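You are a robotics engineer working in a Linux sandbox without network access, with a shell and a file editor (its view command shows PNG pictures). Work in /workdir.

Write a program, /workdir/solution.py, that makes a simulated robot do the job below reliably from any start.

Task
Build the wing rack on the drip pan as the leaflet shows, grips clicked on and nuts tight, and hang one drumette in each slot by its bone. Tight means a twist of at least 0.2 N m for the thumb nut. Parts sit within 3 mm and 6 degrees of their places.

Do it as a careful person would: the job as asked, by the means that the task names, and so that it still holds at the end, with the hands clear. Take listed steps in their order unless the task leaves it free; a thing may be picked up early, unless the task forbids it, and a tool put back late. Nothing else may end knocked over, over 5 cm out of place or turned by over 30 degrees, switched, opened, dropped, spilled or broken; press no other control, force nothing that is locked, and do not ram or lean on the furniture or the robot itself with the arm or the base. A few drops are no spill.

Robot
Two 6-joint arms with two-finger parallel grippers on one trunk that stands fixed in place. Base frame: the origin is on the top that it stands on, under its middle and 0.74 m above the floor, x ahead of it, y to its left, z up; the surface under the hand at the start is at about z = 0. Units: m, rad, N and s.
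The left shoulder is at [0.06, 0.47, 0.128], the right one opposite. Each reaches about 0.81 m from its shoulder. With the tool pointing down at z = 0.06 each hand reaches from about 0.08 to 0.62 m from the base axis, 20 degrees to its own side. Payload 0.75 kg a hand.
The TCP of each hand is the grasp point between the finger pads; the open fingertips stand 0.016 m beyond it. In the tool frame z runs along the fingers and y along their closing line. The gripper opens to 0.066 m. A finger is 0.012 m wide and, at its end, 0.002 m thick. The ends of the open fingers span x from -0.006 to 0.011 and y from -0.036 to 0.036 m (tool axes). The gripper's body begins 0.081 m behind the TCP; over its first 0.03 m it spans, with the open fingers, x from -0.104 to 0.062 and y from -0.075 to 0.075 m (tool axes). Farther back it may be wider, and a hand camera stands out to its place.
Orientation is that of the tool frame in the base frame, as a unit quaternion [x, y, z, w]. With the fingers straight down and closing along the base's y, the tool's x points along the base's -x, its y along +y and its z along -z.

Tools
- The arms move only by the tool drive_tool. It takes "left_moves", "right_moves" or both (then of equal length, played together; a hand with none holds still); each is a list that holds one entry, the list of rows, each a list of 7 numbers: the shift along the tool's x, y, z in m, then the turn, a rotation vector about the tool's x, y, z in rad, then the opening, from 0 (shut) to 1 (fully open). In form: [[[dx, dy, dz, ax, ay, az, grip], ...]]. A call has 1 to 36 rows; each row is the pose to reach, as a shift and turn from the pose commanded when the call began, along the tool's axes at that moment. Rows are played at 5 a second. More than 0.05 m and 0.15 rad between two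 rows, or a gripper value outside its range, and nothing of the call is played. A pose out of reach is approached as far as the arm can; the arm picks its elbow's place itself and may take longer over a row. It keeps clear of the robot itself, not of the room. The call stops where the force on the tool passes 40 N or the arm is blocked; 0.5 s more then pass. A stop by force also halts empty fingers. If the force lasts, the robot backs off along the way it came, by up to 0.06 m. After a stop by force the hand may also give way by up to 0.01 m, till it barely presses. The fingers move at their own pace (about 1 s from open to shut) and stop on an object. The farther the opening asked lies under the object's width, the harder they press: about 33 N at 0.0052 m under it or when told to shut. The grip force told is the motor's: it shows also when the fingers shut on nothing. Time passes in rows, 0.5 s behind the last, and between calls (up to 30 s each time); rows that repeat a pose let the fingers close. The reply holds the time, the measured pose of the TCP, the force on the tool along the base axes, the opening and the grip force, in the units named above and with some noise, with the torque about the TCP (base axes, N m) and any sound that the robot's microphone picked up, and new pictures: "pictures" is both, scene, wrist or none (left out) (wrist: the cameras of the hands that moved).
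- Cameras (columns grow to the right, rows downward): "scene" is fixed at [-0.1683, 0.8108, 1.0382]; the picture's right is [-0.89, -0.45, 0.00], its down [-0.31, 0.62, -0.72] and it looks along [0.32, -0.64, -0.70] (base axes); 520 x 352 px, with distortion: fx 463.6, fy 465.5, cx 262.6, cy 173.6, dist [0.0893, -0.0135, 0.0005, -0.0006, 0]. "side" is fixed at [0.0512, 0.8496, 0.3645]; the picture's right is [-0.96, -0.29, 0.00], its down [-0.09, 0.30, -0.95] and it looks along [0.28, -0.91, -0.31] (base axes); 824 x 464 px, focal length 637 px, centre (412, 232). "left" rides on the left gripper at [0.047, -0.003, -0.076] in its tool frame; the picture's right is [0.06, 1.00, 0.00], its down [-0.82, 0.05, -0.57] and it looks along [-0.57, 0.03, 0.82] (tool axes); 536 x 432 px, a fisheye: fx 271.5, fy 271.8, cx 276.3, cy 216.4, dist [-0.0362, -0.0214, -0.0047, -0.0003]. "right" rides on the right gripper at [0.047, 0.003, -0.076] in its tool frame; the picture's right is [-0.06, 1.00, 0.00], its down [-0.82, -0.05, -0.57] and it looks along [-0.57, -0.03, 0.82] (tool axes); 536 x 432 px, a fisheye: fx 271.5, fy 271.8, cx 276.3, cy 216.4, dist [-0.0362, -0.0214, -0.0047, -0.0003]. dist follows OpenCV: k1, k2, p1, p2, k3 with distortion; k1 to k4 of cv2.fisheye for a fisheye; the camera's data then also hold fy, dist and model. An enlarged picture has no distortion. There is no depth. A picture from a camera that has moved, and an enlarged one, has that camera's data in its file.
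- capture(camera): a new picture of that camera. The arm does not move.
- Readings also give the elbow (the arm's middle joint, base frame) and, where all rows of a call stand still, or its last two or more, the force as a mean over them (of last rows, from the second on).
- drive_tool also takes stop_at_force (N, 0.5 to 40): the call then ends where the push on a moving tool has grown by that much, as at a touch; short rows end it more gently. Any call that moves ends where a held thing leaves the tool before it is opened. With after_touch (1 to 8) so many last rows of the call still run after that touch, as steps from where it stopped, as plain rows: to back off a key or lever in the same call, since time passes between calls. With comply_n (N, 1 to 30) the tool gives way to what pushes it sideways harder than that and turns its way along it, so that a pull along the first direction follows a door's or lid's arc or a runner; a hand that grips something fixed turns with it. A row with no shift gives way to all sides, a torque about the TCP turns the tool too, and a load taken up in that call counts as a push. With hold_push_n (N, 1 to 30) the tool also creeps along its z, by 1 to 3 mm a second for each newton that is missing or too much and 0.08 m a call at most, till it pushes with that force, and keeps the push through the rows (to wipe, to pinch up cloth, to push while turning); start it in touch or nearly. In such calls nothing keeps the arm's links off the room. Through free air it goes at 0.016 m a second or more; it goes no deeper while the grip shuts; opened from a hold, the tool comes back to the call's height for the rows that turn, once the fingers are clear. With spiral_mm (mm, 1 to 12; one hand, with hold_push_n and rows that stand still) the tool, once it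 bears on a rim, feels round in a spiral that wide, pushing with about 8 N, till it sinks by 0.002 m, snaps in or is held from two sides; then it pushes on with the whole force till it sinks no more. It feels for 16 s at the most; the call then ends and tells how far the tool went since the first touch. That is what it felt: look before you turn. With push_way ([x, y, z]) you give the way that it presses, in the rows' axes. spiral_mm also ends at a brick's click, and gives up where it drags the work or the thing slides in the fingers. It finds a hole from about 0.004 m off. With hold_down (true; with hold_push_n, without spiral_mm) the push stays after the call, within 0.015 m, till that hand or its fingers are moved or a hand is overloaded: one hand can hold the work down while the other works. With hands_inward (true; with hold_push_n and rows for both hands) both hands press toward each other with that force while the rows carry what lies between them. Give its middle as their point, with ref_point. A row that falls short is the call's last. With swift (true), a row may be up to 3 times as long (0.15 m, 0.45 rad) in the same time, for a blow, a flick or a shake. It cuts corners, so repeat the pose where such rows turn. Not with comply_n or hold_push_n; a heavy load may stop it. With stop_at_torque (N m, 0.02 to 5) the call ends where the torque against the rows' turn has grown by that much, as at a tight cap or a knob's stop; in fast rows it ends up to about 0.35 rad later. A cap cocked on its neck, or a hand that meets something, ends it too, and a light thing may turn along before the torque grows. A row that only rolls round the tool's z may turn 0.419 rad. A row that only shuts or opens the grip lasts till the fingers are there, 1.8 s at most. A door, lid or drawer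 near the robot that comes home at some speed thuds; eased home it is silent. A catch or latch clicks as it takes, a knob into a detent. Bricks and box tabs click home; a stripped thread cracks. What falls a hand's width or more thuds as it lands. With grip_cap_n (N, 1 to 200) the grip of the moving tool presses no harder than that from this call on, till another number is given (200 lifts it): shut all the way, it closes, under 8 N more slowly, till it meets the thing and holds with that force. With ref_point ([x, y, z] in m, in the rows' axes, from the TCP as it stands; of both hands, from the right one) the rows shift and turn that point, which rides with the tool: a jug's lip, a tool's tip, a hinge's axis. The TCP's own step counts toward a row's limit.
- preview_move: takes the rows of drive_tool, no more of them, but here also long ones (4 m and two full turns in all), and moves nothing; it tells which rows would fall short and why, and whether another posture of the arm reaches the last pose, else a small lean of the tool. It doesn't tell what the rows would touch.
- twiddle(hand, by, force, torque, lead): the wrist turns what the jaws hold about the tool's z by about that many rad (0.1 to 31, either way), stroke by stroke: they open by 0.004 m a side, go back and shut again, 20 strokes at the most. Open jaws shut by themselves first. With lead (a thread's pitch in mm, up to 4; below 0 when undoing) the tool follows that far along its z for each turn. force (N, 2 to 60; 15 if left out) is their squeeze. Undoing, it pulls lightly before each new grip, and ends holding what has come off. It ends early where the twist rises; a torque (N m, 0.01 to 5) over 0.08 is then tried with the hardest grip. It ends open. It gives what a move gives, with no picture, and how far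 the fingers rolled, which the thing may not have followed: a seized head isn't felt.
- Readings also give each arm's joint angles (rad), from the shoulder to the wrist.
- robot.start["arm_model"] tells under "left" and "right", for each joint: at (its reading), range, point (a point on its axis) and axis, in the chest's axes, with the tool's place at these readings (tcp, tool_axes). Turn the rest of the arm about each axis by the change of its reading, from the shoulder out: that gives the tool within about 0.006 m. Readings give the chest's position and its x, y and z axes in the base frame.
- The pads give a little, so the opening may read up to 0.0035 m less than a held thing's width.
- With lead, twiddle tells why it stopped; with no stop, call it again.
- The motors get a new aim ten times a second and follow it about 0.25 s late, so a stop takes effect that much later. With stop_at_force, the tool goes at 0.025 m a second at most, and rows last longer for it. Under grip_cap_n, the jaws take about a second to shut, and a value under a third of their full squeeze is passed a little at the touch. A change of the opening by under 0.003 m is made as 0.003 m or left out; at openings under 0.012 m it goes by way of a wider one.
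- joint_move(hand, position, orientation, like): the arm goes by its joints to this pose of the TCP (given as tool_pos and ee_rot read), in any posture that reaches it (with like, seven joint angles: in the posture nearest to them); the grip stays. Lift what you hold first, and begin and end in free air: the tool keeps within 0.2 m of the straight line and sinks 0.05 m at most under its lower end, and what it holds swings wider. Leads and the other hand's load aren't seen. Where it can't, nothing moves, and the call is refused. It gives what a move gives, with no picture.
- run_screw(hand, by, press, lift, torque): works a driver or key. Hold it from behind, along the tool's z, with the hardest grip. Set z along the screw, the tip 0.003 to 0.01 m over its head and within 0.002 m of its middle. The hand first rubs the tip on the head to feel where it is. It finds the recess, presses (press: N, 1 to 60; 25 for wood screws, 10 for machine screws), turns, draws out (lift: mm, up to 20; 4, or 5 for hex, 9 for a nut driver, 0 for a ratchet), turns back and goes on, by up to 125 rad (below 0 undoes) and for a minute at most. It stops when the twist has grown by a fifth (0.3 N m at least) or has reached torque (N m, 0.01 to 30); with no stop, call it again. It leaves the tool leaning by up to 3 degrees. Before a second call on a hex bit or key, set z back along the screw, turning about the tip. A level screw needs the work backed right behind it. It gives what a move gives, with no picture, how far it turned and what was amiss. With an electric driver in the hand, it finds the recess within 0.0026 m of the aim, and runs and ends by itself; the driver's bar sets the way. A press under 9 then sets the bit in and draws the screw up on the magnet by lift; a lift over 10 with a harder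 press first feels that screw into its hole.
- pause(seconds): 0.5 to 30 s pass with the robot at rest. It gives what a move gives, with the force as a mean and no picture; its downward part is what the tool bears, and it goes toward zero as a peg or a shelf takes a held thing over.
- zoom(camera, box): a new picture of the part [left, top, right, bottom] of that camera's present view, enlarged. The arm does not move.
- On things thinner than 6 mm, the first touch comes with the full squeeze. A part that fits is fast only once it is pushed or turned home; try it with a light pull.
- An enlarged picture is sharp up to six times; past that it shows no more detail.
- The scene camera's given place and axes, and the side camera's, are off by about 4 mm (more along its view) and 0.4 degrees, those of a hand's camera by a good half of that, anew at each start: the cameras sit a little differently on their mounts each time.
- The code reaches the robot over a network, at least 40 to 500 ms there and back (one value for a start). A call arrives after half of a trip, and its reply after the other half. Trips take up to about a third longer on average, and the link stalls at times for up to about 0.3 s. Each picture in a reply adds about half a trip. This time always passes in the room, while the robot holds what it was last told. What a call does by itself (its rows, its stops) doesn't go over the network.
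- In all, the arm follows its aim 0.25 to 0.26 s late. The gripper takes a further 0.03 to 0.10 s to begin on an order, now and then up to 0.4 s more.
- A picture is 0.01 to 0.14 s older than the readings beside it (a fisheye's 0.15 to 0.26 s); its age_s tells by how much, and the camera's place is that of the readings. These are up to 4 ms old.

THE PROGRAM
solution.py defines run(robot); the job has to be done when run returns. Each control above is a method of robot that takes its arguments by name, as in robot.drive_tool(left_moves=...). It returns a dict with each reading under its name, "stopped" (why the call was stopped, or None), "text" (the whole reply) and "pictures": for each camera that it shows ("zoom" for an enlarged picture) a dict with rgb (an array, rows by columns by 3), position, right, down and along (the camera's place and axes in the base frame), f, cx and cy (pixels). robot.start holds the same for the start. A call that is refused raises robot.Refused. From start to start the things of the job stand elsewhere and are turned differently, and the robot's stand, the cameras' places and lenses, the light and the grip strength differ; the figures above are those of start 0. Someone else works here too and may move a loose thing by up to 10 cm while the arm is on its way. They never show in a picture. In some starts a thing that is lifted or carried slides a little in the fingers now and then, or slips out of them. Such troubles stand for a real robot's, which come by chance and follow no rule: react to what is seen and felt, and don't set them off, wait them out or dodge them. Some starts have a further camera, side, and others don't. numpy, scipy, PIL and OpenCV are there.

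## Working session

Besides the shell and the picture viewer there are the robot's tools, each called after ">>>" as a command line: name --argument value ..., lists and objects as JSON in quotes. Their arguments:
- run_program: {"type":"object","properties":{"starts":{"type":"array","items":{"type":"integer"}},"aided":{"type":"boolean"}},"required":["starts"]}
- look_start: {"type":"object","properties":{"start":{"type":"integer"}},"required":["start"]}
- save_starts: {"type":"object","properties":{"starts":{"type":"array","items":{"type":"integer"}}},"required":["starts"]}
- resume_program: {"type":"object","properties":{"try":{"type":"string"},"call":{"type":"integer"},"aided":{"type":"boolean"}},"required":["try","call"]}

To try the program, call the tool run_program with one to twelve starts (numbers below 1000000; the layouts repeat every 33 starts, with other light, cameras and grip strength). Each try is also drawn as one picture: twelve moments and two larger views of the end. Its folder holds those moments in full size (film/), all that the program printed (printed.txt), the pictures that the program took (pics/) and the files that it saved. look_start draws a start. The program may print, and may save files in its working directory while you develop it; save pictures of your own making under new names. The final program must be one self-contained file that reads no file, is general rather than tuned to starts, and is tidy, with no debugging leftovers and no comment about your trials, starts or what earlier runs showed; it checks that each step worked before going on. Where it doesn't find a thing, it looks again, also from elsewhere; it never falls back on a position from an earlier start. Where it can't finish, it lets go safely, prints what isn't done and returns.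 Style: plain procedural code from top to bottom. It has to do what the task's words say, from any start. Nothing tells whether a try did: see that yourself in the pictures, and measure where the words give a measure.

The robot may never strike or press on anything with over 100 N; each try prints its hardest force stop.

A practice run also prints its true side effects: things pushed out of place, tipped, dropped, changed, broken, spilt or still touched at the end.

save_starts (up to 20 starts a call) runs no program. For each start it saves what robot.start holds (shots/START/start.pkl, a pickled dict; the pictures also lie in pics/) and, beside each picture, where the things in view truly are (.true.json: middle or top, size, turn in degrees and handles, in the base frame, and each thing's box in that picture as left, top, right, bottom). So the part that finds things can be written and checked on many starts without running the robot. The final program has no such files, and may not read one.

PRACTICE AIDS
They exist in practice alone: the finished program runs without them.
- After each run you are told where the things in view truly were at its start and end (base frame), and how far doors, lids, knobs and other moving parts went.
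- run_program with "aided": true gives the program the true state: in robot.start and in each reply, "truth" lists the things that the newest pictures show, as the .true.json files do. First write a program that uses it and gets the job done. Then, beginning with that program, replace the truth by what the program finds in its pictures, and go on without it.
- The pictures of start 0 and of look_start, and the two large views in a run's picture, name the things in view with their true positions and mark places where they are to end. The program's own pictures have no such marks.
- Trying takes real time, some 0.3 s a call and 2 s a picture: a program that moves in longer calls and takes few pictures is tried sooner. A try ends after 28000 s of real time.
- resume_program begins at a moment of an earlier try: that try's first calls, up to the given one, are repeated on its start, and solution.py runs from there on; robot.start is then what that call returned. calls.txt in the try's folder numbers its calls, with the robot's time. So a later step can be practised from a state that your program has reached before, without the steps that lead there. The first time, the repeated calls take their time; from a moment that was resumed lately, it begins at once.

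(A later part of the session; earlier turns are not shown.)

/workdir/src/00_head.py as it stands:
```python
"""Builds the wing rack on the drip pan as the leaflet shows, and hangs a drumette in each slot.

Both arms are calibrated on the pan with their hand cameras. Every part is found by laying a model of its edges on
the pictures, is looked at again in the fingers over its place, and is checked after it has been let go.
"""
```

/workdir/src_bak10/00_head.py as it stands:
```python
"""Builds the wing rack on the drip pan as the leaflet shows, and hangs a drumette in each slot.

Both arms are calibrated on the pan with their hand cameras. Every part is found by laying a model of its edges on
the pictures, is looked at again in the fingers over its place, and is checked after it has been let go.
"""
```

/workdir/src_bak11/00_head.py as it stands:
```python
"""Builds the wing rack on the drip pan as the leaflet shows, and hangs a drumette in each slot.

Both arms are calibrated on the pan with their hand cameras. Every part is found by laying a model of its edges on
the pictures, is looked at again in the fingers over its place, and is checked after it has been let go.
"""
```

```bash
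cd /workdir && ls && cat build.sh && wc -l src/*.py && cat ck.py
```

```text
__pycache__
ba.py
ba1.pkl
build.sh
cal.pkl
cal_007_start0.pkl
cal_007_start4.pkl
cal_b0.pkl
cal_b4.pkl
cam.py
ck.py
cl.py
dr.py
dv.py
e1.py
e10.py
e11.py
e4.py
e9.py
ed.py
edge.py
explore2.py
explore3.py
explore_head.py
fakebot.py
fv.py
kin.py
ld.py
lg.sh
lgs.sh
mont.py
ms.py
nutcases.pkl
pics
probe.py
rp.py
runs
shots
sl.py
sm.py
solution.py
src
src_bak1
src_bak10
src_bak11
src_bak2
src_bak3
src_bak4
src_bak5
src_bak6
src_bak7
src_bak8
src_bak9
st.py
st2.py
start0
t1.py
t10.py
t100.py
t101.py
t102.py
t103.py
t104.py
t105.py
t106.py
t107.py
t108.py
t109.py
t11.py
t110.py
t111.py
t12.py
t13.py
t14.py
t15.py
t16.py
t17.py
t18.py
t19.py
t2.py
t20.py
t21.py
t22.py
t23.py
t24.py
t25.py
t26.py
t27.py
t28.py
t29.py
t3.py
t30.py
t31.py
t32.py
t33.py
t4.py
t40.py
t41.py
t42.py
t43.py
t44.py
t45.py
t46.py
t5.py
t50.py
t51.py
t52.py
t53.py
t54.py
t55.py
t56.py
t57.py
t6.py
t60.py
t61.py
t62.py
t63.py
t64.py
t7.py
t70.py
t71.py
t72.py
t73.py
t74.py
t75.py
t76.py
t8.py
t80.py
t81.py
t82.py
t83.py
t84.py
t85.py
t9.py
t90.py
t91.py
t92.py
t93.py
t94.py
t95.py
t96.py
t97.py
t98.py
t99.py
tr.txt
v
x.py
y.py
#!/bin/bash
# build.sh [dev] [extra.py]: joins src into solution.py
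cd /workdir
python - "$@" <<'PY'
import sys, glob, re
parts = [open(f).read().strip("\n") for f in sorted(glob.glob("src/[1-8]*.py"))]
text = open("src/00_head.py").read() + "\n\n\n".join(parts) + "\n"
if sys.argv[1:2] == ["dev"]:
    text += "".join("\n\n" + open(f).read() for f in ["src/90_dev.py"] + sys.argv[2:])
else:
    text = "".join(l for l in text.splitlines(True) if not re.match(r"\s*(\w+ and )?(note|note_plan|keep_state)\(", l))
    assert not re.search(r"\b(note|note_plan|keep_state|DEV|JOB)\b", text)
open("solution.py", "w").write(text)
PY
python -m py_compile solution.py && wc -l solution.py
     5 src/00_head.py
   343 src/10_base.py
   240 src/20_shapes.py
   279 src/30_vision.py
   320 src/40_motion.py
    23 src/45_setup.py
   454 src/50_find.py
   463 src/60_handle.py
   293 src/70_job.py
    67 src/80_main.py
   126 src/90_dev.py
  2613 total
import numpy as np, sys
def check(data):
    allo=[]
    for l in data.strip().split('\n'):
        w=l.split(); v=np.array(w[1:],float)
        pan,cup,p1,p2,plate,d=v[0:2],v[2:4],v[4:6],v[6:8],v[8:10],v[10:].reshape(-1,2)
        if p1[0]>p2[0]: p1,p2=p2,p1
        a=np.arctan2(*(p2-p1)[::-1]); R=np.array([[np.cos(a),-np.sin(a)],[np.sin(a),np.cos(a)]])
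        rel=(d-plate)@R
        off=np.c_[(rel[:,0]+126)%42-21, np.abs(rel[:,1])-29.7]
        slots={(int((x+126)//42),y>0) for x,y in rel}
        n=np.linalg.norm(off,axis=1); allo.append(np.c_[off,np.sign(rel[:,1])])
        print(w[0],'cup %.1f plate %.1f posts %.1f %.1f'%(np.linalg.norm(cup-pan),np.linalg.norm(plate-pan),np.linalg.norm((p1-pan)@R+[136,0]),np.linalg.norm((p2-pan)@R-[136,0])),'slots',len(slots),'of',len(d),'worst',np.sort(n)[-3:].round(1),off[n.argmax()].round(1))
    o=np.vstack(allo)
    for s in (1,-1): print(s,'mean',o[o[:,2]==s,:2].mean(0).round(2),'sd',o[o[:,2]==s,:2].std(0).round(2))
    print('over 3:',(np.linalg.norm(o[:,:2],axis=1)>3).sum(),'of',len(o))
if __name__=='__main__': check(sys.stdin.read())
```

```bash
cd /workdir && diff -r src src_bak11; ./build.sh && awk 'length>120' solution.py | wc -l && sed -n 1,620p solution.py
```

```text
diff -r src/10_base.py src_bak11/10_base.py
306c306
<                                pushes=0))
---
>                                pushed=False))
diff -r src/20_shapes.py src_bak11/20_shapes.py
115c115
< PLATE_TOP, HANDLE_TOP, SLOT_PITCH, SLOT_END, SLOT_SEAT, PLATE_EDGE = 4.0, 20.0, 42.0, 24.0, 29.0, 51.0
---
> PLATE_TOP, HANDLE_TOP, SLOT_PITCH, SLOT_END, SLOT_SEAT, PLATE_EDGE = 4.0, 20.0, 42.0, 24.0, 29.7, 51.0
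diff -r src/70_job.py src_bak11/70_job.py
106c106
<     drumette["pushes"] += 1
---
>     drumette["pushed"] = True
183c183
<     return norm(off[:2]) < (6 if thing["pushes"] > 1 else 3) * MM and off[2] < FITTING[name][2] and lean < 4.5 * DEG
---
>     return norm(off[:2]) < (6 if thing["pushed"] else 3) * MM and off[2] < FITTING[name][2] and lean < 4.5 * DEG
diff -r src/90_dev.py src_bak11/90_dev.py
34c34
<         for k, v in dict(plan=None, home=t["value"], inspected=t["name"] not in ("grip", "cup", "nut"), lost=False, tried=[], width=0.0, clicked=False, threaded=False, pushes=0).items():
---
>         for k, v in dict(plan=None, home=t["value"], inspected=t["name"] not in ("grip", "cup", "nut"), lost=False, tried=[], width=0.0, clicked=False, threaded=False, pushed=False).items():
2477 solution.py
0
"""Builds the wing rack on the drip pan as the leaflet shows, and hangs a drumette in each slot.

Both arms are calibrated on the pan with their hand cameras. Every part is found by laying a model of its edges on
the pictures, is looked at again in the fingers over its place, and is checked after it has been let go.
"""
from functools import lru_cache
from itertools import product

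import cv2
import numpy as np
from scipy.spatial import ConvexHull
from scipy.spatial.transform import Rotation

MM = 0.001
DEG = np.pi / 180
UP = np.array([0.0, 0.0, 1.0])
HANDS = ("left", "right")
ALL_ROUND = range(0, 360, 30)
PAD = np.array([0.0, 0.0, 0.006])   # the point in the tool frame about which a held thing may pivot
RANDOM = np.random.default_rng(0)

LINK = {}     # the robot and its latest readings
ARM = {}      # per hand: joint model, calibration, what it was told last
BELIEF = {}   # all estimated poses and offsets, with their joint covariance
THINGS = []   # the estimates that stand for things on the table
FIXTURES = []  # (pose, shape) of what never moves


# ---------------------------------------------------------------- geometry

def unit(v):
    v = np.asarray(v, float)
    return v / (np.linalg.norm(v, axis=-1, keepdims=True) + 1e-12)


def norm(v):
    return float(np.linalg.norm(v))


def skew(v):
    return np.array([[0, -v[2], v[1]], [v[2], 0, -v[0]], [-v[1], v[0], 0.0]])


def turn(vector):
    return cv2.Rodrigues(np.asarray(vector, float))[0]


def turn_vector(rot):
    return Rotation.from_matrix(rot).as_rotvec()


def spin(angle):
    return turn([0, 0, angle])


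def wrap(angle, period=2 * np.pi):
    return (angle + period / 2) % period - period / 2


def ramp(value, zero, one):
    return np.clip((value - zero) / (one - zero), 0, 1)


def bearing(v):
    return float(np.arctan2(v[1], v[0]))


def flat(v):
    return np.array([v[0], v[1], 0.0])


def turn_onto(a, b):
    """The rotation vector of the shortest turn from direction a to direction b."""
    axis = np.cross(a, b)
    return unit(axis) * np.arctan2(norm(axis), np.dot(a, b))


def orthonormal(rot):
    u, _, vt = np.linalg.svd(rot)
    return u @ vt


def compose(a, b):
    return a[0] + a[1] @ b[0], a[1] @ b[1]


def inverse(a):
    return -a[1].T @ a[0], a[1].T


def turned_by(pose, yaw):
    return pose[0], pose[1] @ spin(yaw)


def raised(pose, height):
    return pose[0] + height * UP, pose[1]


def tilt_of(rot):
    return float(np.arccos(np.clip(rot[2, 2], -1, 1)))


def tilted(toward, tilt):
    return spin(toward) @ turn([0, tilt, 0])


def pointing_down(yaw, pitch=0.0):
    """Tool axes. At yaw 0 the camera side faces -x; a positive pitch swings the fingers away from it."""
    return spin(yaw) @ np.diag([-1.0, 1.0, -1.0]) @ turn([0, -pitch, 0])


def yaw_and_lean(rot):
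    lean = turn_onto(-UP, rot[:, 2])
    return bearing(-(turn(-lean) @ rot)[:, 0]), lean


# ---------------------------------------------------------------- kinematics

JOINTS = [0, 1, 3, 4, 5, 6]
WRIST_TO_TCP = 0.2
UPPER_ARM, FOREARM, WRIST_REACH = 0.306, 0.3, 0.599
ELBOW_ROOM = 0.07   # how far outward of its shoulder an elbow may swing: a wall may stand there


def forward(hand, q):
    """Tool position and axes, and each joint's axis and a point on it."""
    model = ARM[hand]["model"]
    rot, shift, axes, points = np.eye(3), np.zeros(3), [], []
    for axis, point, change in zip(model["axis"], model["point"], q - model["at"]):
        axes.append(rot @ axis)
        points.append(rot @ point + shift)
        step = turn(axis * change)
        shift = shift + rot @ (point - step @ point)
        rot = rot @ step
    return rot @ model["tcp"] + shift, rot @ model["rot"], np.array(axes), np.array(points)


def jacobian(axes, points, about):
    return np.vstack([np.cross(axes, about - points).T, axes.T])


def solve_joints(hand, pose, q):
    for _ in range(40):
        pos, rot, axes, points = forward(hand, q)
        error = np.r_[pose[0] - pos, turn_vector(pose[1] @ rot.T)]
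        if np.abs(error).max() < 2e-6:
            break
        jac = jacobian(axes, points, pos)
        step = np.linalg.solve(jac.T @ jac + 1e-6 * np.eye(6), jac.T @ error)
        q = q + step * min(1.0, 0.3 / (np.abs(step).max() + 1e-12))
    return q


def read_pose(hand):
    reading = LINK["reading"]
    return np.array(reading[hand + "_tool_pos"]), Rotation.from_quat(reading[hand + "_ee_rot"]).as_matrix()


def read_joints(hand):
    return solve_joints(hand, read_pose(hand), np.array(LINK["reading"][hand + "_joint angles"])[JOINTS])


def opening(hand):
    return LINK["reading"][hand + "_grip_width"]


def tool_pose(hand):
    """Where the tool truly is, by the readings and the calibration."""
    return forward(hand, read_joints(hand) + ARM[hand]["offsets"]["value"])[:2]


def other(hand):
    return HANDS[hand == "left"]


def side_of(hand):
    return 1 if hand == "left" else -1


def shoulder(hand):
    return ARM[hand]["model"]["point"][1]


def wrist_of(hand, pose):
    return pose[0] - WRIST_TO_TCP * pose[1][:, 2] - shoulder(hand)


def reach_limits(hand, wrist):
    """The least and greatest level distance from the shoulder for a wrist at this height and bearing."""
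    back = min(ELBOW_ROOM / max(-side_of(hand) * unit(flat(wrist))[1], 1e-6), 0.16)
    least = np.sqrt(max(FOREARM ** 2 - (wrist[2] - np.sqrt(UPPER_ARM ** 2 - back ** 2)) ** 2, 0)) - back
    return max(least, 0.125), np.sqrt(max(WRIST_REACH ** 2 - wrist[2] ** 2, 0.02))


def spare_reach(hand, pose):
    wrist = wrist_of(hand, pose)
    least, greatest = reach_limits(hand, wrist)
    return min(norm(wrist[:2]) - least, greatest - norm(wrist[:2]))


def within_reach(hand, pose):
    """The pose, shifted and swung toward or away from the shoulder as far as the arm needs that."""
    wrist = wrist_of(hand, pose)
    ahead = unit(flat(wrist))
    pos = pose[0] - flat(wrist) + np.clip(norm(wrist[:2]), *reach_limits(hand, wrist)) * ahead
    along, below = np.arcsin(bend_of(hand, (pos, pose[1])))
    swing = max(-33 * DEG - along, 0) - max(11 * DEG - below, 0) * (along > 0)
    return pos, turn(swing * np.cross(ahead, UP)) @ pose[1]


def roll_of(hand, pose):
    """About how far the wrist has to roll for this pose."""
    return wrap(yaw_and_lean(pose[1])[0] - bearing(wrist_of(hand, pose)))


def bend_of(hand, pose):
    """How much the tool points along the forearm at this pose, and how much below it."""
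    wrist = wrist_of(hand, pose)
    span = norm(wrist)
    crook = np.arccos(min((FOREARM ** 2 + span ** 2 - UPPER_ARM ** 2) / (2 * FOREARM * span), 1))
    slope = np.arcsin(wrist[2] / span) - crook
    _, along, above = pose[1][:, 2] @ spin(bearing(wrist) - np.pi / 2) @ turn([slope, 0, 0])
    return np.clip([along, -above], -1, 1)


def can_reach(hand, pose):
    """A wrist that is bent upward or nearly straight would flip over on its way."""
    if spare_reach(hand, pose) < 0 or abs(roll_of(hand, pose)) > 160 * DEG:
        return False
    along, below = bend_of(hand, pose)
    return -0.515 < along < 0.94 and below > 0.2


# ---------------------------------------------------------------- cameras

def camera_pose(picture):
    axes = np.column_stack([picture["right"], picture["down"], picture["along"]])
    return np.array(picture["position"], float), orthonormal(axes)


def to_pixels(lens, points):
    """Points in the camera's axes to pixels."""
    x, y, z = points[..., 0], points[..., 1], points[..., 2]
    if lens.get("model") == "fisheye":
        radius = np.hypot(x, y) + 1e-9
        angle = np.minimum(np.arctan2(radius, z), 1.35)
        k, square = lens["dist"], angle * angle
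        scale = angle * (1 + square * (k[0] + square * (k[1] + square * (k[2] + square * k[3])))) / radius
    else:
        scale = 1 / np.maximum(z, 1e-4)
    return np.stack([lens["f"] * x * scale + lens["cx"], lens.get("fy", lens["f"]) * y * scale + lens["cy"]], -1)


def to_rays(lens, pixels):
    pixels = np.asarray(pixels, float)
    a = (pixels[..., 0] - lens["cx"]) / lens["f"]
    b = (pixels[..., 1] - lens["cy"]) / lens.get("fy", lens["f"])
    if lens.get("model") != "fisheye":
        return unit(np.stack([a, b, np.ones_like(a)], -1))
    bent, k = np.hypot(a, b) + 1e-9, lens["dist"]
    angle = bent
    for _ in range(10):
        square = np.minimum(angle, 1.35) ** 2
        angle = bent / (1 + square * (k[0] + square * (k[1] + square * (k[2] + square * k[3]))))
    return np.stack([a / bent * np.sin(angle), b / bent * np.sin(angle), np.cos(angle)], -1)


# ---------------------------------------------------------------- what is believed

def new_estimate(sigma, **fields):
    size, count = len(BELIEF["cov"]), len(sigma)
    BELIEF["cov"] = np.pad(BELIEF["cov"], (0, count))
    estimate = dict(fields, index=np.arange(size, size + count))
    BELIEF["estimates"].append(estimate)
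    forget(estimate, sigma)
    return estimate


def twists_of(pos, rot):
    """How small changes of a pose, given along the axes rot, move things in the base frame."""
    return np.block([[rot, skew(pos) @ rot], [np.zeros((3, 3)), rot]])


def forget(estimate, sigma, pivot=(0, 0, 0)):
    """Cut an estimate loose from all others and give it this uncertainty, its turns being about the pivot."""
    index, cov, root = estimate["index"], BELIEF["cov"], twists_of(pivot, np.eye(3)) * sigma
    cov[index, :] = cov[:, index] = 0
    cov[np.ix_(index, index)] = root @ root.T


def loosen(estimate, sigma):
    index = estimate["index"]
    BELIEF["cov"][index, index] += np.square(sigma)


def nudged(value, step):
    if isinstance(value, tuple):
        return value[0] + step[:3], turn(step[3:]) @ value[1]
    return value + step


def spread(xy, z=0.2, yaw=0.0, lean=0.1):
    """Standard deviations of a pose, given in mm and degrees."""
    x, y = np.broadcast_to(xy, 2)
    return np.array([x * MM, y * MM, z * MM, lean * DEG, lean * DEG, max(yaw, 0.01) * DEG])


def new_thing(name, shape):
    THINGS.append(new_estimate(spread(1), name=name, shape=shape, value=None, hand=None, seat=None, plan=None, tried=[],
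                               home=None, width=0.0, inspected=False, lost=False, clicked=False, threaded=False,
                               pushes=0))


def named(name):
    return [thing for thing in THINGS if thing["name"] == name]


def seated(name):
    return [thing for thing in named(name) if thing["seat"]]


def on_pan(point):
    """A point of the base frame in the pan's."""
    pos, rot = named("pan")[0]["value"]
    return (point - pos) @ rot


def set_thing(thing, pose, sigma, hand=None):
    """Say where a thing is: in the base frame or, with hand, in that tool's frame."""
    thing["value"], thing["hand"] = (np.array(pose[0], float), pose[1]), hand
    forget(thing, sigma, PAD - pose[0] if hand else flat(pose[1] @ thing["shape"]["middle"]))


def pose_of(thing):
    return compose(tool_pose(thing["hand"]), thing["value"]) if thing["hand"] else thing["value"]


def spot_on(thing, x=0.0, y=0.0, z=0.0):
    pos, rot = pose_of(thing)
    return pos + rot @ [x, y, z]


def middle_of(thing):
    return spot_on(thing, *thing["shape"]["middle"])


def heading(thing):
    return bearing(pose_of(thing)[1][:, 0])


# ---------------------------------------------------------------- shapes of the parts
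# A shape is a table of edge points and a list of convex solids. Sizes are written in mm.
# Each edge point lies between two faces, its side and its cap; its cue tells how the colour
# changes from the cap outward.

POINT, ALONG, SIDE, CAP, CUE = (slice(k, k + 3) for k in range(0, 15, 3))
RADIUS, KIND, FINE = 15, 16, 17
SHARP, SMOOTH, MARKED = 0, 1, 2   # cue only as an outline; shows only as an outline; cue from any side
ANY, DARKER, BRIGHTER = (0, 0, 0), (-0.4, -0.4, -0.2), (0.4, 0.4, 0.2)
WARMER, GREENER, LESS_RED = (1.6, 0, -1.0), (-0.8, 0.8, 0.4), (-1.0, 1.0, 0)


def edge_points(points, side, cap, cue=ANY, radius=0.0, kind=SHARP, fine=False):
    side, cap = (unit(np.broadcast_to(normal, np.shape(points))) for normal in (side, cap))
    rest = np.tile([*cue, radius * MM, kind, fine], (len(points), 1))
    return np.hstack([(points - radius * (side + cap)) * MM, unit(np.cross(cap, side)), side, cap, rest])


def line(a, b, side, cap, step, **style):
    a, b = np.array(a, float), np.array(b, float)
    count = max(1, round(norm(b - a) / step))
    return edge_points(a + (np.arange(count)[:, None] + 0.5) / count * (b - a), side, cap, **style)


def outward_and_up(pair, outward):
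    return pair[0] * outward + pair[1] * UP


def loop(corners, z, step, side=(1, 0), cap=(0, 1), closed=True, **style):
    """A level polygon, counterclockwise; side and cap are given as (outward, upward)."""
    corners = np.c_[corners, np.full(len(corners), z)]
    pairs = list(zip(corners, np.roll(corners, -1, 0)))[:None if closed else -1]
    return np.vstack([line(a, b, *(outward_and_up(face, unit(np.cross(b - a, UP))) for face in (side, cap)),
                           step, **style) for a, b in pairs])


def circle(r, z, count, side=(1, 0), cap=(0, 1), **style):
    angles = (np.arange(count) + 0.5) / count * 2 * np.pi
    outward = np.c_[np.cos(angles), np.sin(angles), np.zeros(count)]
    return edge_points(r * outward + z * UP, outward_and_up(side, outward), outward_and_up(cap, outward), **style)


def rectangle(x, y, corner=0.0):
    signs = ((1, -1), (1, 1), (-1, 1), (-1, -1))
    arcs = np.linspace(-np.pi / 2, 0, 5 if corner else 1)
    return [(sx * (x - corner) + corner * np.cos(a + k * np.pi / 2),
             sy * (y - corner) + corner * np.sin(a + k * np.pi / 2))
            for k, (sx, sy) in enumerate(signs) for a in arcs]


def prism(corners, *heights):
    return np.array([(x, y, z) for x, y in corners for z in heights], float)


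def lathe(profile, count=32):
    angles = np.arange(count) / count * 2 * np.pi
    return np.array([(r * np.cos(a), r * np.sin(a), z) for r, z in profile for a in angles])


def body_edges(points, step, sharp=True, **style):
    """The edges of the convex body round these points."""
    hull, rows = ConvexHull(points), []
    for face, others in enumerate(hull.neighbors):
        for other in others[others > face]:
            side, cap = hull.equations[face, :3], hull.equations[other, :3]
            if side @ cap < 0.99999:
                a, b = points[np.intersect1d(hull.simplices[face], hull.simplices[other])]
                rows.append(line(a, b, side, cap, step, kind=SHARP if sharp and side @ cap < 0.5 else SMOOTH, **style))
    return np.vstack(rows)


def shifted(edges, shift=(0, 0, 0), angle=0.0):
    edges = edges.copy()
    edges[:, :12] = (edges[:, :12].reshape(-1, 4, 3) @ spin(angle).T).reshape(-1, 12)
    edges[:, POINT] += np.array(shift) * MM
    return edges


def both_ends(edges):
    edges = np.vstack(edges)
    return np.vstack([edges, shifted(edges, angle=np.pi)])


def make_shape(edges, bodies=(), middle=None):
    """bulk holds a few points all over the shape, for judging clearances; corners its outermost ones."""
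    edges = np.vstack(edges)
    bodies = [np.array(body) * MM for body in bodies]
    solids = [np.unique(ConvexHull(body).equations.round(7), axis=0) for body in bodies]
    balls = [(body.mean(0), np.linalg.norm(body - body.mean(0), axis=1).max() + MM) for body in bodies]
    points = np.vstack(bodies + [edges[:, POINT]])
    bulk = points[np.unique((points / (5 * MM)).round(), axis=0, return_index=True)[1]]
    return dict(edges=edges, solids=solids, balls=balls, bulk=bulk, size=np.linalg.norm(bulk, axis=1).max(),
                corners=points[ConvexHull(points).vertices], middle=(middle * MM if middle else bulk[:, 2].mean()) * UP)


def lowest_of(pose, shape):
    return pose[0][2] + (shape["corners"] @ pose[1][2]).min()


def resting(shape, rot, point):
    """The pose in which a shape, turned so, rests on this point's level with its middle over it."""
    return point - flat(rot @ shape["middle"]) - lowest_of((np.zeros(3), rot), shape) * UP, rot


def square(half):
    return rectangle(half, half)


def box(x, y, z):
    return np.array([(a, b, c) for a in x for b in y for c in z], float)


SOCKET_X, SOCKET_TOP, RIB_Y, RIB_TOP, TAB_TOP, RING_TOP, PAN_FLOOR = 136.0, 38.0, 98.0, 26.5, 15.6, 12.3, 4.0
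GRIP_HEIGHT, CUP_HEIGHT, SHOULDER, STUD_TOP, NUT_HEIGHT = 18.0, 28.0, 106.0, 124.0, 16.0
PLATE_TOP, HANDLE_TOP, SLOT_PITCH, SLOT_END, SLOT_SEAT, PLATE_EDGE = 4.0, 20.0, 42.0, 24.0, 29.0, 51.0
KNOB_FOOT, KNOB_TOP, KNUCKLE = 67.5, 84.0, 68.3   # a drumette hangs on the plate at the height of its KNUCKLE
PLATE_FOOT, RACK_TOP = PAN_FLOOR + SHOULDER, PAN_FLOOR + SHOULDER + PLATE_TOP
INWARD, SLOPE_IN, UNDERSIDE = (-1, 0), (-1, 1), (0, -1)


def pan_shape():
    hole = dict(cue=DARKER, kind=MARKED, fine=True)
    socket = np.vstack([loop(square(12.45), SOCKET_TOP, 3), loop(square(9.86), SOCKET_TOP, 3, SLOPE_IN, fine=True),
                        loop(square(8.3), SOCKET_TOP - 2.4, 3, INWARD, SLOPE_IN, **hole)])
    tab = loop([(36, 88), (36, 108), (-36, 108), (-36, 88)], TAB_TOP, 4, closed=False,
               cue=WARMER, radius=0.5, kind=SMOOTH)
    rib = np.vstack([loop(rectangle(24, 1), RIB_TOP, 4, (1, 1), fine=True),
                     loop(rectangle(24, 2), RIB_TOP - 1.5, 4, (1, 0), (1, 1), **hole)])
    edges = [loop(rectangle(154.6, 84.5, 14), 19.7, 6, cue=WARMER, radius=1, kind=SMOOTH),
             both_ends([shifted(socket, (SOCKET_X, 0, 0)), tab, shifted(rib, (0, RIB_Y, 0))]),
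             circle(28.1, RING_TOP, 40, cue=DARKER, kind=MARKED), circle(25, RING_TOP, 40, SLOPE_IN, fine=True),
             circle(23.5, RING_TOP - 1.5, 40, INWARD, SLOPE_IN, **hole)]
    bodies = [prism(square(12.45), 0, SOCKET_TOP - 3) + (SOCKET_X, 0, 0),
              box((-35, 35), (84, 107), (12, TAB_TOP - 0.5))]
    return make_shape(edges, [body * (side, side, 1) for body in bodies for side in (1, -1)])


def grip_shape():
    body, cap, seam, rounded = rectangle(31, 9), rectangle(33, 9, 3.3), 10.5, dict(radius=3.1, kind=SMOOTH)
    corners = [line((x, y, 0), (x, y, seam), (x, 0, 0), (0, y, 0), 2, cue=LESS_RED) for x, y in body]
    return make_shape([loop(cap, GRIP_HEIGHT, 2, cue=LESS_RED, **rounded), loop(cap, seam, 2, cap=UNDERSIDE, **rounded),
                       loop(body, seam, 2), loop(body, 0, 2, cap=UNDERSIDE, cue=LESS_RED), *corners],
                      [prism(rectangle(32, 8), seam + 1, GRIP_HEIGHT - 1), prism(body, 0, seam)])


def flanks(body, step, **style):
    """The outline of a round body's side."""
    edges = body_edges(body, step, **style)
    return edges[edges[:, KIND] == SMOOTH]


def cup_shape():
    wall = lathe([(22.5, 0), (22.5, CUP_HEIGHT)], 48)
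    return make_shape([circle(22.5, CUP_HEIGHT, 60), circle(19.55, CUP_HEIGHT, 60, INWARD),
                       circle(22.5, 0, 60, cap=UNDERSIDE), flanks(wall, 3)], [wall])


def post_shape():
    shaft, stud = prism(square(8), 0, SHOULDER), lathe([(3, SHOULDER + 1), (3, STUD_TOP - 1), (2.1, STUD_TOP)], 16)
    corner = line([8, 8, 2], [8, 8, SHOULDER - 2], [1, 0, 0], [0, 1, 0], 3, radius=0.3, kind=SMOOTH)
    return make_shape([loop(square(8), SHOULDER, 1.5), loop(square(8), 0, 1.5, cap=UNDERSIDE),
                       body_edges(stud, 1.5, sharp=False), circle(2.1, STUD_TOP, 16, (1, 1), fine=True)]
                      + [shifted(corner, angle=k * np.pi / 2) for k in range(4)], [shaft, stud])


def nut_shape():
    head, collar = lathe([(13.15, 5), (13.15, NUT_HEIGHT)], 24), lathe([(8, 0), (8, 5)], 16)
    hole = dict(cue=DARKER, kind=MARKED, fine=True)
    return make_shape([circle(13.15, NUT_HEIGHT, 48, cue=BRIGHTER), circle(13.15, 5, 48, cap=UNDERSIDE, cue=BRIGHTER),
                       flanks(head, 2, cue=BRIGHTER), circle(8, 0, 24, cap=UNDERSIDE), flanks(collar, 2),
                       circle(3.3, NUT_HEIGHT, 20, INWARD, **hole), circle(2.9, 0, 20, INWARD, UNDERSIDE, **hole)],
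                      [head, collar])


def plate_shape():
    end, edge, mouth = 149, PLATE_EDGE, PLATE_EDGE - 7
    corners, teeth = [(end, SLOT_END), (end, mouth), (end - 5, edge)], [end]
    for x in (2.5 - np.arange(6)) * SLOT_PITCH:
        corners += [(x + 10.9, edge), (x + 5.9, mouth), (x + 5.9, SLOT_END),
                    (x - 5.9, SLOT_END), (x - 5.9, mouth), (x - 10.9, edge)]
        teeth += [x + 5.9, x - 5.9]
    corners += [(5 - end, edge), (-end, mouth), (-end, -SLOT_END)]
    hole = shifted(circle(4, PLATE_TOP, 20, INWARD, cue=DARKER, kind=MARKED), (SOCKET_X, 0, 0))
    bodies = [prism(rectangle(59.3, 2.4), 0, HANDLE_TOP), prism(rectangle(end, SLOT_END), 0, PLATE_TOP - 1)]
    bodies += [box(pair, (2 - edge, edge - 2), (0, PLATE_TOP - 1)) for pair in np.reshape(teeth + [-end], (-1, 2))]
    return make_shape([both_ends([loop(corners, PLATE_TOP, 4, closed=False), hole]),
                       loop(rectangle(59.3, 2.4), HANDLE_TOP, 3.3)], bodies)


def drumette_shape(yaw=None):
    """Meat and knuckle are oval, their long axis at this yaw; without one, round."""
    def oval(rings, count):
        sizes = [((a + b) / 2, (a + b) / 2, z) if yaw is None else (a, b, z) for a, b, z in rings]
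        return np.vstack([lathe([(1, 1)], count) * size for size in sizes]) @ spin(yaw or 0).T

    meat = oval([(10, 9.5, 0), (15.1, 13.7, 4.2), (17.2, 16, 10), (18.1, 16.8, 20), (16.1, 14.4, 31.5),
                 (11.7, 11, 40.6), (6, 5.6, 48)], 20)
    knob = oval([(4.5, 4.5, KNOB_FOOT), (8.2, 8.3, 69.3), (9, 8.4, 71.3), (10, 8.2, 75), (9.4, 7.7, 80),
                 (6.7, 5.5, 83.2), (2.5, 2, KNOB_TOP)], 24)
    neck = lathe([(4.7, 48), (4.3, KNOB_FOOT)], 16)
    return make_shape([body_edges(meat, 5, sharp=False, cue=GREENER), body_edges(neck, 2.5, sharp=False),
                       body_edges(knob, 1.5, sharp=False)], [meat, neck, knob], middle=23)


def leaflet_shape():
    """The leaflet on its stand: its outline, its darkest drawing, and the walls behind and beside it."""
    face = np.vstack([loop(rectangle(152.5, 211), 0, 12, cue=DARKER),
                      shifted(loop(rectangle(27.5, 49.5, 4), 0, 4, cue=BRIGHTER, kind=MARKED), (-107, -98.5, 0))])
    face = shifted(face, (152.5, 0, 0))
    face[:, :12] = (face[:, :12].reshape(-1, 4, 3) @ turn([0, -60 * DEG, 0]).T).reshape(-1, 12)
    stand = np.array([(x, y, z) for x, z in ((0, -3), (153, 262), (200, 262), (200, -3)) for y in (-211, 211)], float)
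    walls = box((200, 300), (-800, 800), (0, 700)), box((-700, 300), (-790, -690), (0, 700))
    return make_shape([shifted(face, (0, 0, 3))], [stand, *walls])


def plain_shape(*bodies):
    """Something that only stands in the way."""
    return make_shape([body_edges(body, 12) for body in bodies], bodies)


@lru_cache(maxsize=None)
def fingers_shape(width):
    """Both fingers in the tool frame, at an opening in whole mm."""
    sections = ((16, (-2.1, 8), 1.5), (-38, (-19, 19), 25), (-60, (-27, 24), 32), (-81, (-22, 26), 36))
    finger = np.vstack([box(xs, (0, thickness), [z]) for z, xs, thickness in sections])
    knuckle = box((0, 26), (5, 30), (-46, -81))
    return plain_shape(*((body + (0, width / 2, 0)) * (1, side, 1) for body in (finger, knuckle) for side in (1, -1)))


HAND_BODY = plain_shape(box((-32, 26), (-76, 76), (-74, -110)), box((-105, -25), (-25, 25), (-90, -150)),
                        box((20, 63), (-9, 9), (-65, -98)), lathe([(30, -110), (46, -140), (46, -230)], 8))
SHAPES = dict(pan=pan_shape(), grip=grip_shape(), cup=cup_shape(), post=post_shape(), plate=plate_shape(),
              nut=nut_shape(), drumette=drumette_shape(), leaflet=leaflet_shape(),
              board=plain_shape(box((-234, 66), (-54, 54), (-8, 0)),
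                                *(prism(square(13), 0, 20) + (x, 0, 0) for x in (-44, 44))),
              rest=plain_shape(box((-150, 150), (-54, 54), (-20, -12)),
                               *(box((x, x + 12), (-44, 44), (-12, -1)) for x in (-90, 78))),
              tray=make_shape([loop(rectangle(107, 68, 15), 11, 5)], [prism(rectangle(109, 70, 15), 0, 4)]))
OVAL_DRUMETTES = [drumette_shape(yaw * DEG) for yaw in range(0, 180, 30)]
PAN_BULK = plain_shape(box((-155, 155), (-85, 85), (0, 20)), box((-36, 36), (-108, 108), (12, 33)))


# ---------------------------------------------------------------- fitting shapes to pictures

SHAKE = spread(0.3, 0.4, 0.08, 0.12)   # what the calibrated arm model misses from one pose to the next


def make_view(hand, picture):
    """A picture with what is needed to compare it with the beliefs."""
    arm = ARM[hand]
    joints = {h: read_joints(h) for h in HANDS}
    joints[hand] = solve_joints(hand, compose(camera_pose(picture), inverse(arm["given_mount"])), joints[hand])
    lens = {key: picture[key] for key in arm["lens"] if key in picture}
    image = cv2.GaussianBlur(picture["rgb"].astype(np.float32), (0, 0), 0.7)
    return dict(hand=hand, lens=lens, image=image, joints=joints, opening={h: opening(h) for h in HANDS})


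def coarse(view):
    """An enlarged view with fewer pixels, for a shape that is less exact than the picture."""
    lens, scale = view["lens"], 500 / view["lens"]["f"]
    if scale > 0.95:
        return view
    image = cv2.resize(view["image"], None, fx=scale, fy=scale, interpolation=cv2.INTER_AREA)
    centre = {key: (lens[key] + 0.5) * scale - 0.5 for key in ("cx", "cy")}
    return dict(view, lens=dict(centre, f=500), image=cv2.GaussianBlur(image, (0, 0), 0.5))


def locate(estimate, view, hand):
    """An estimate's pose when the view was taken, and a list of (estimate, twists) that move it."""
    if not hand:
```

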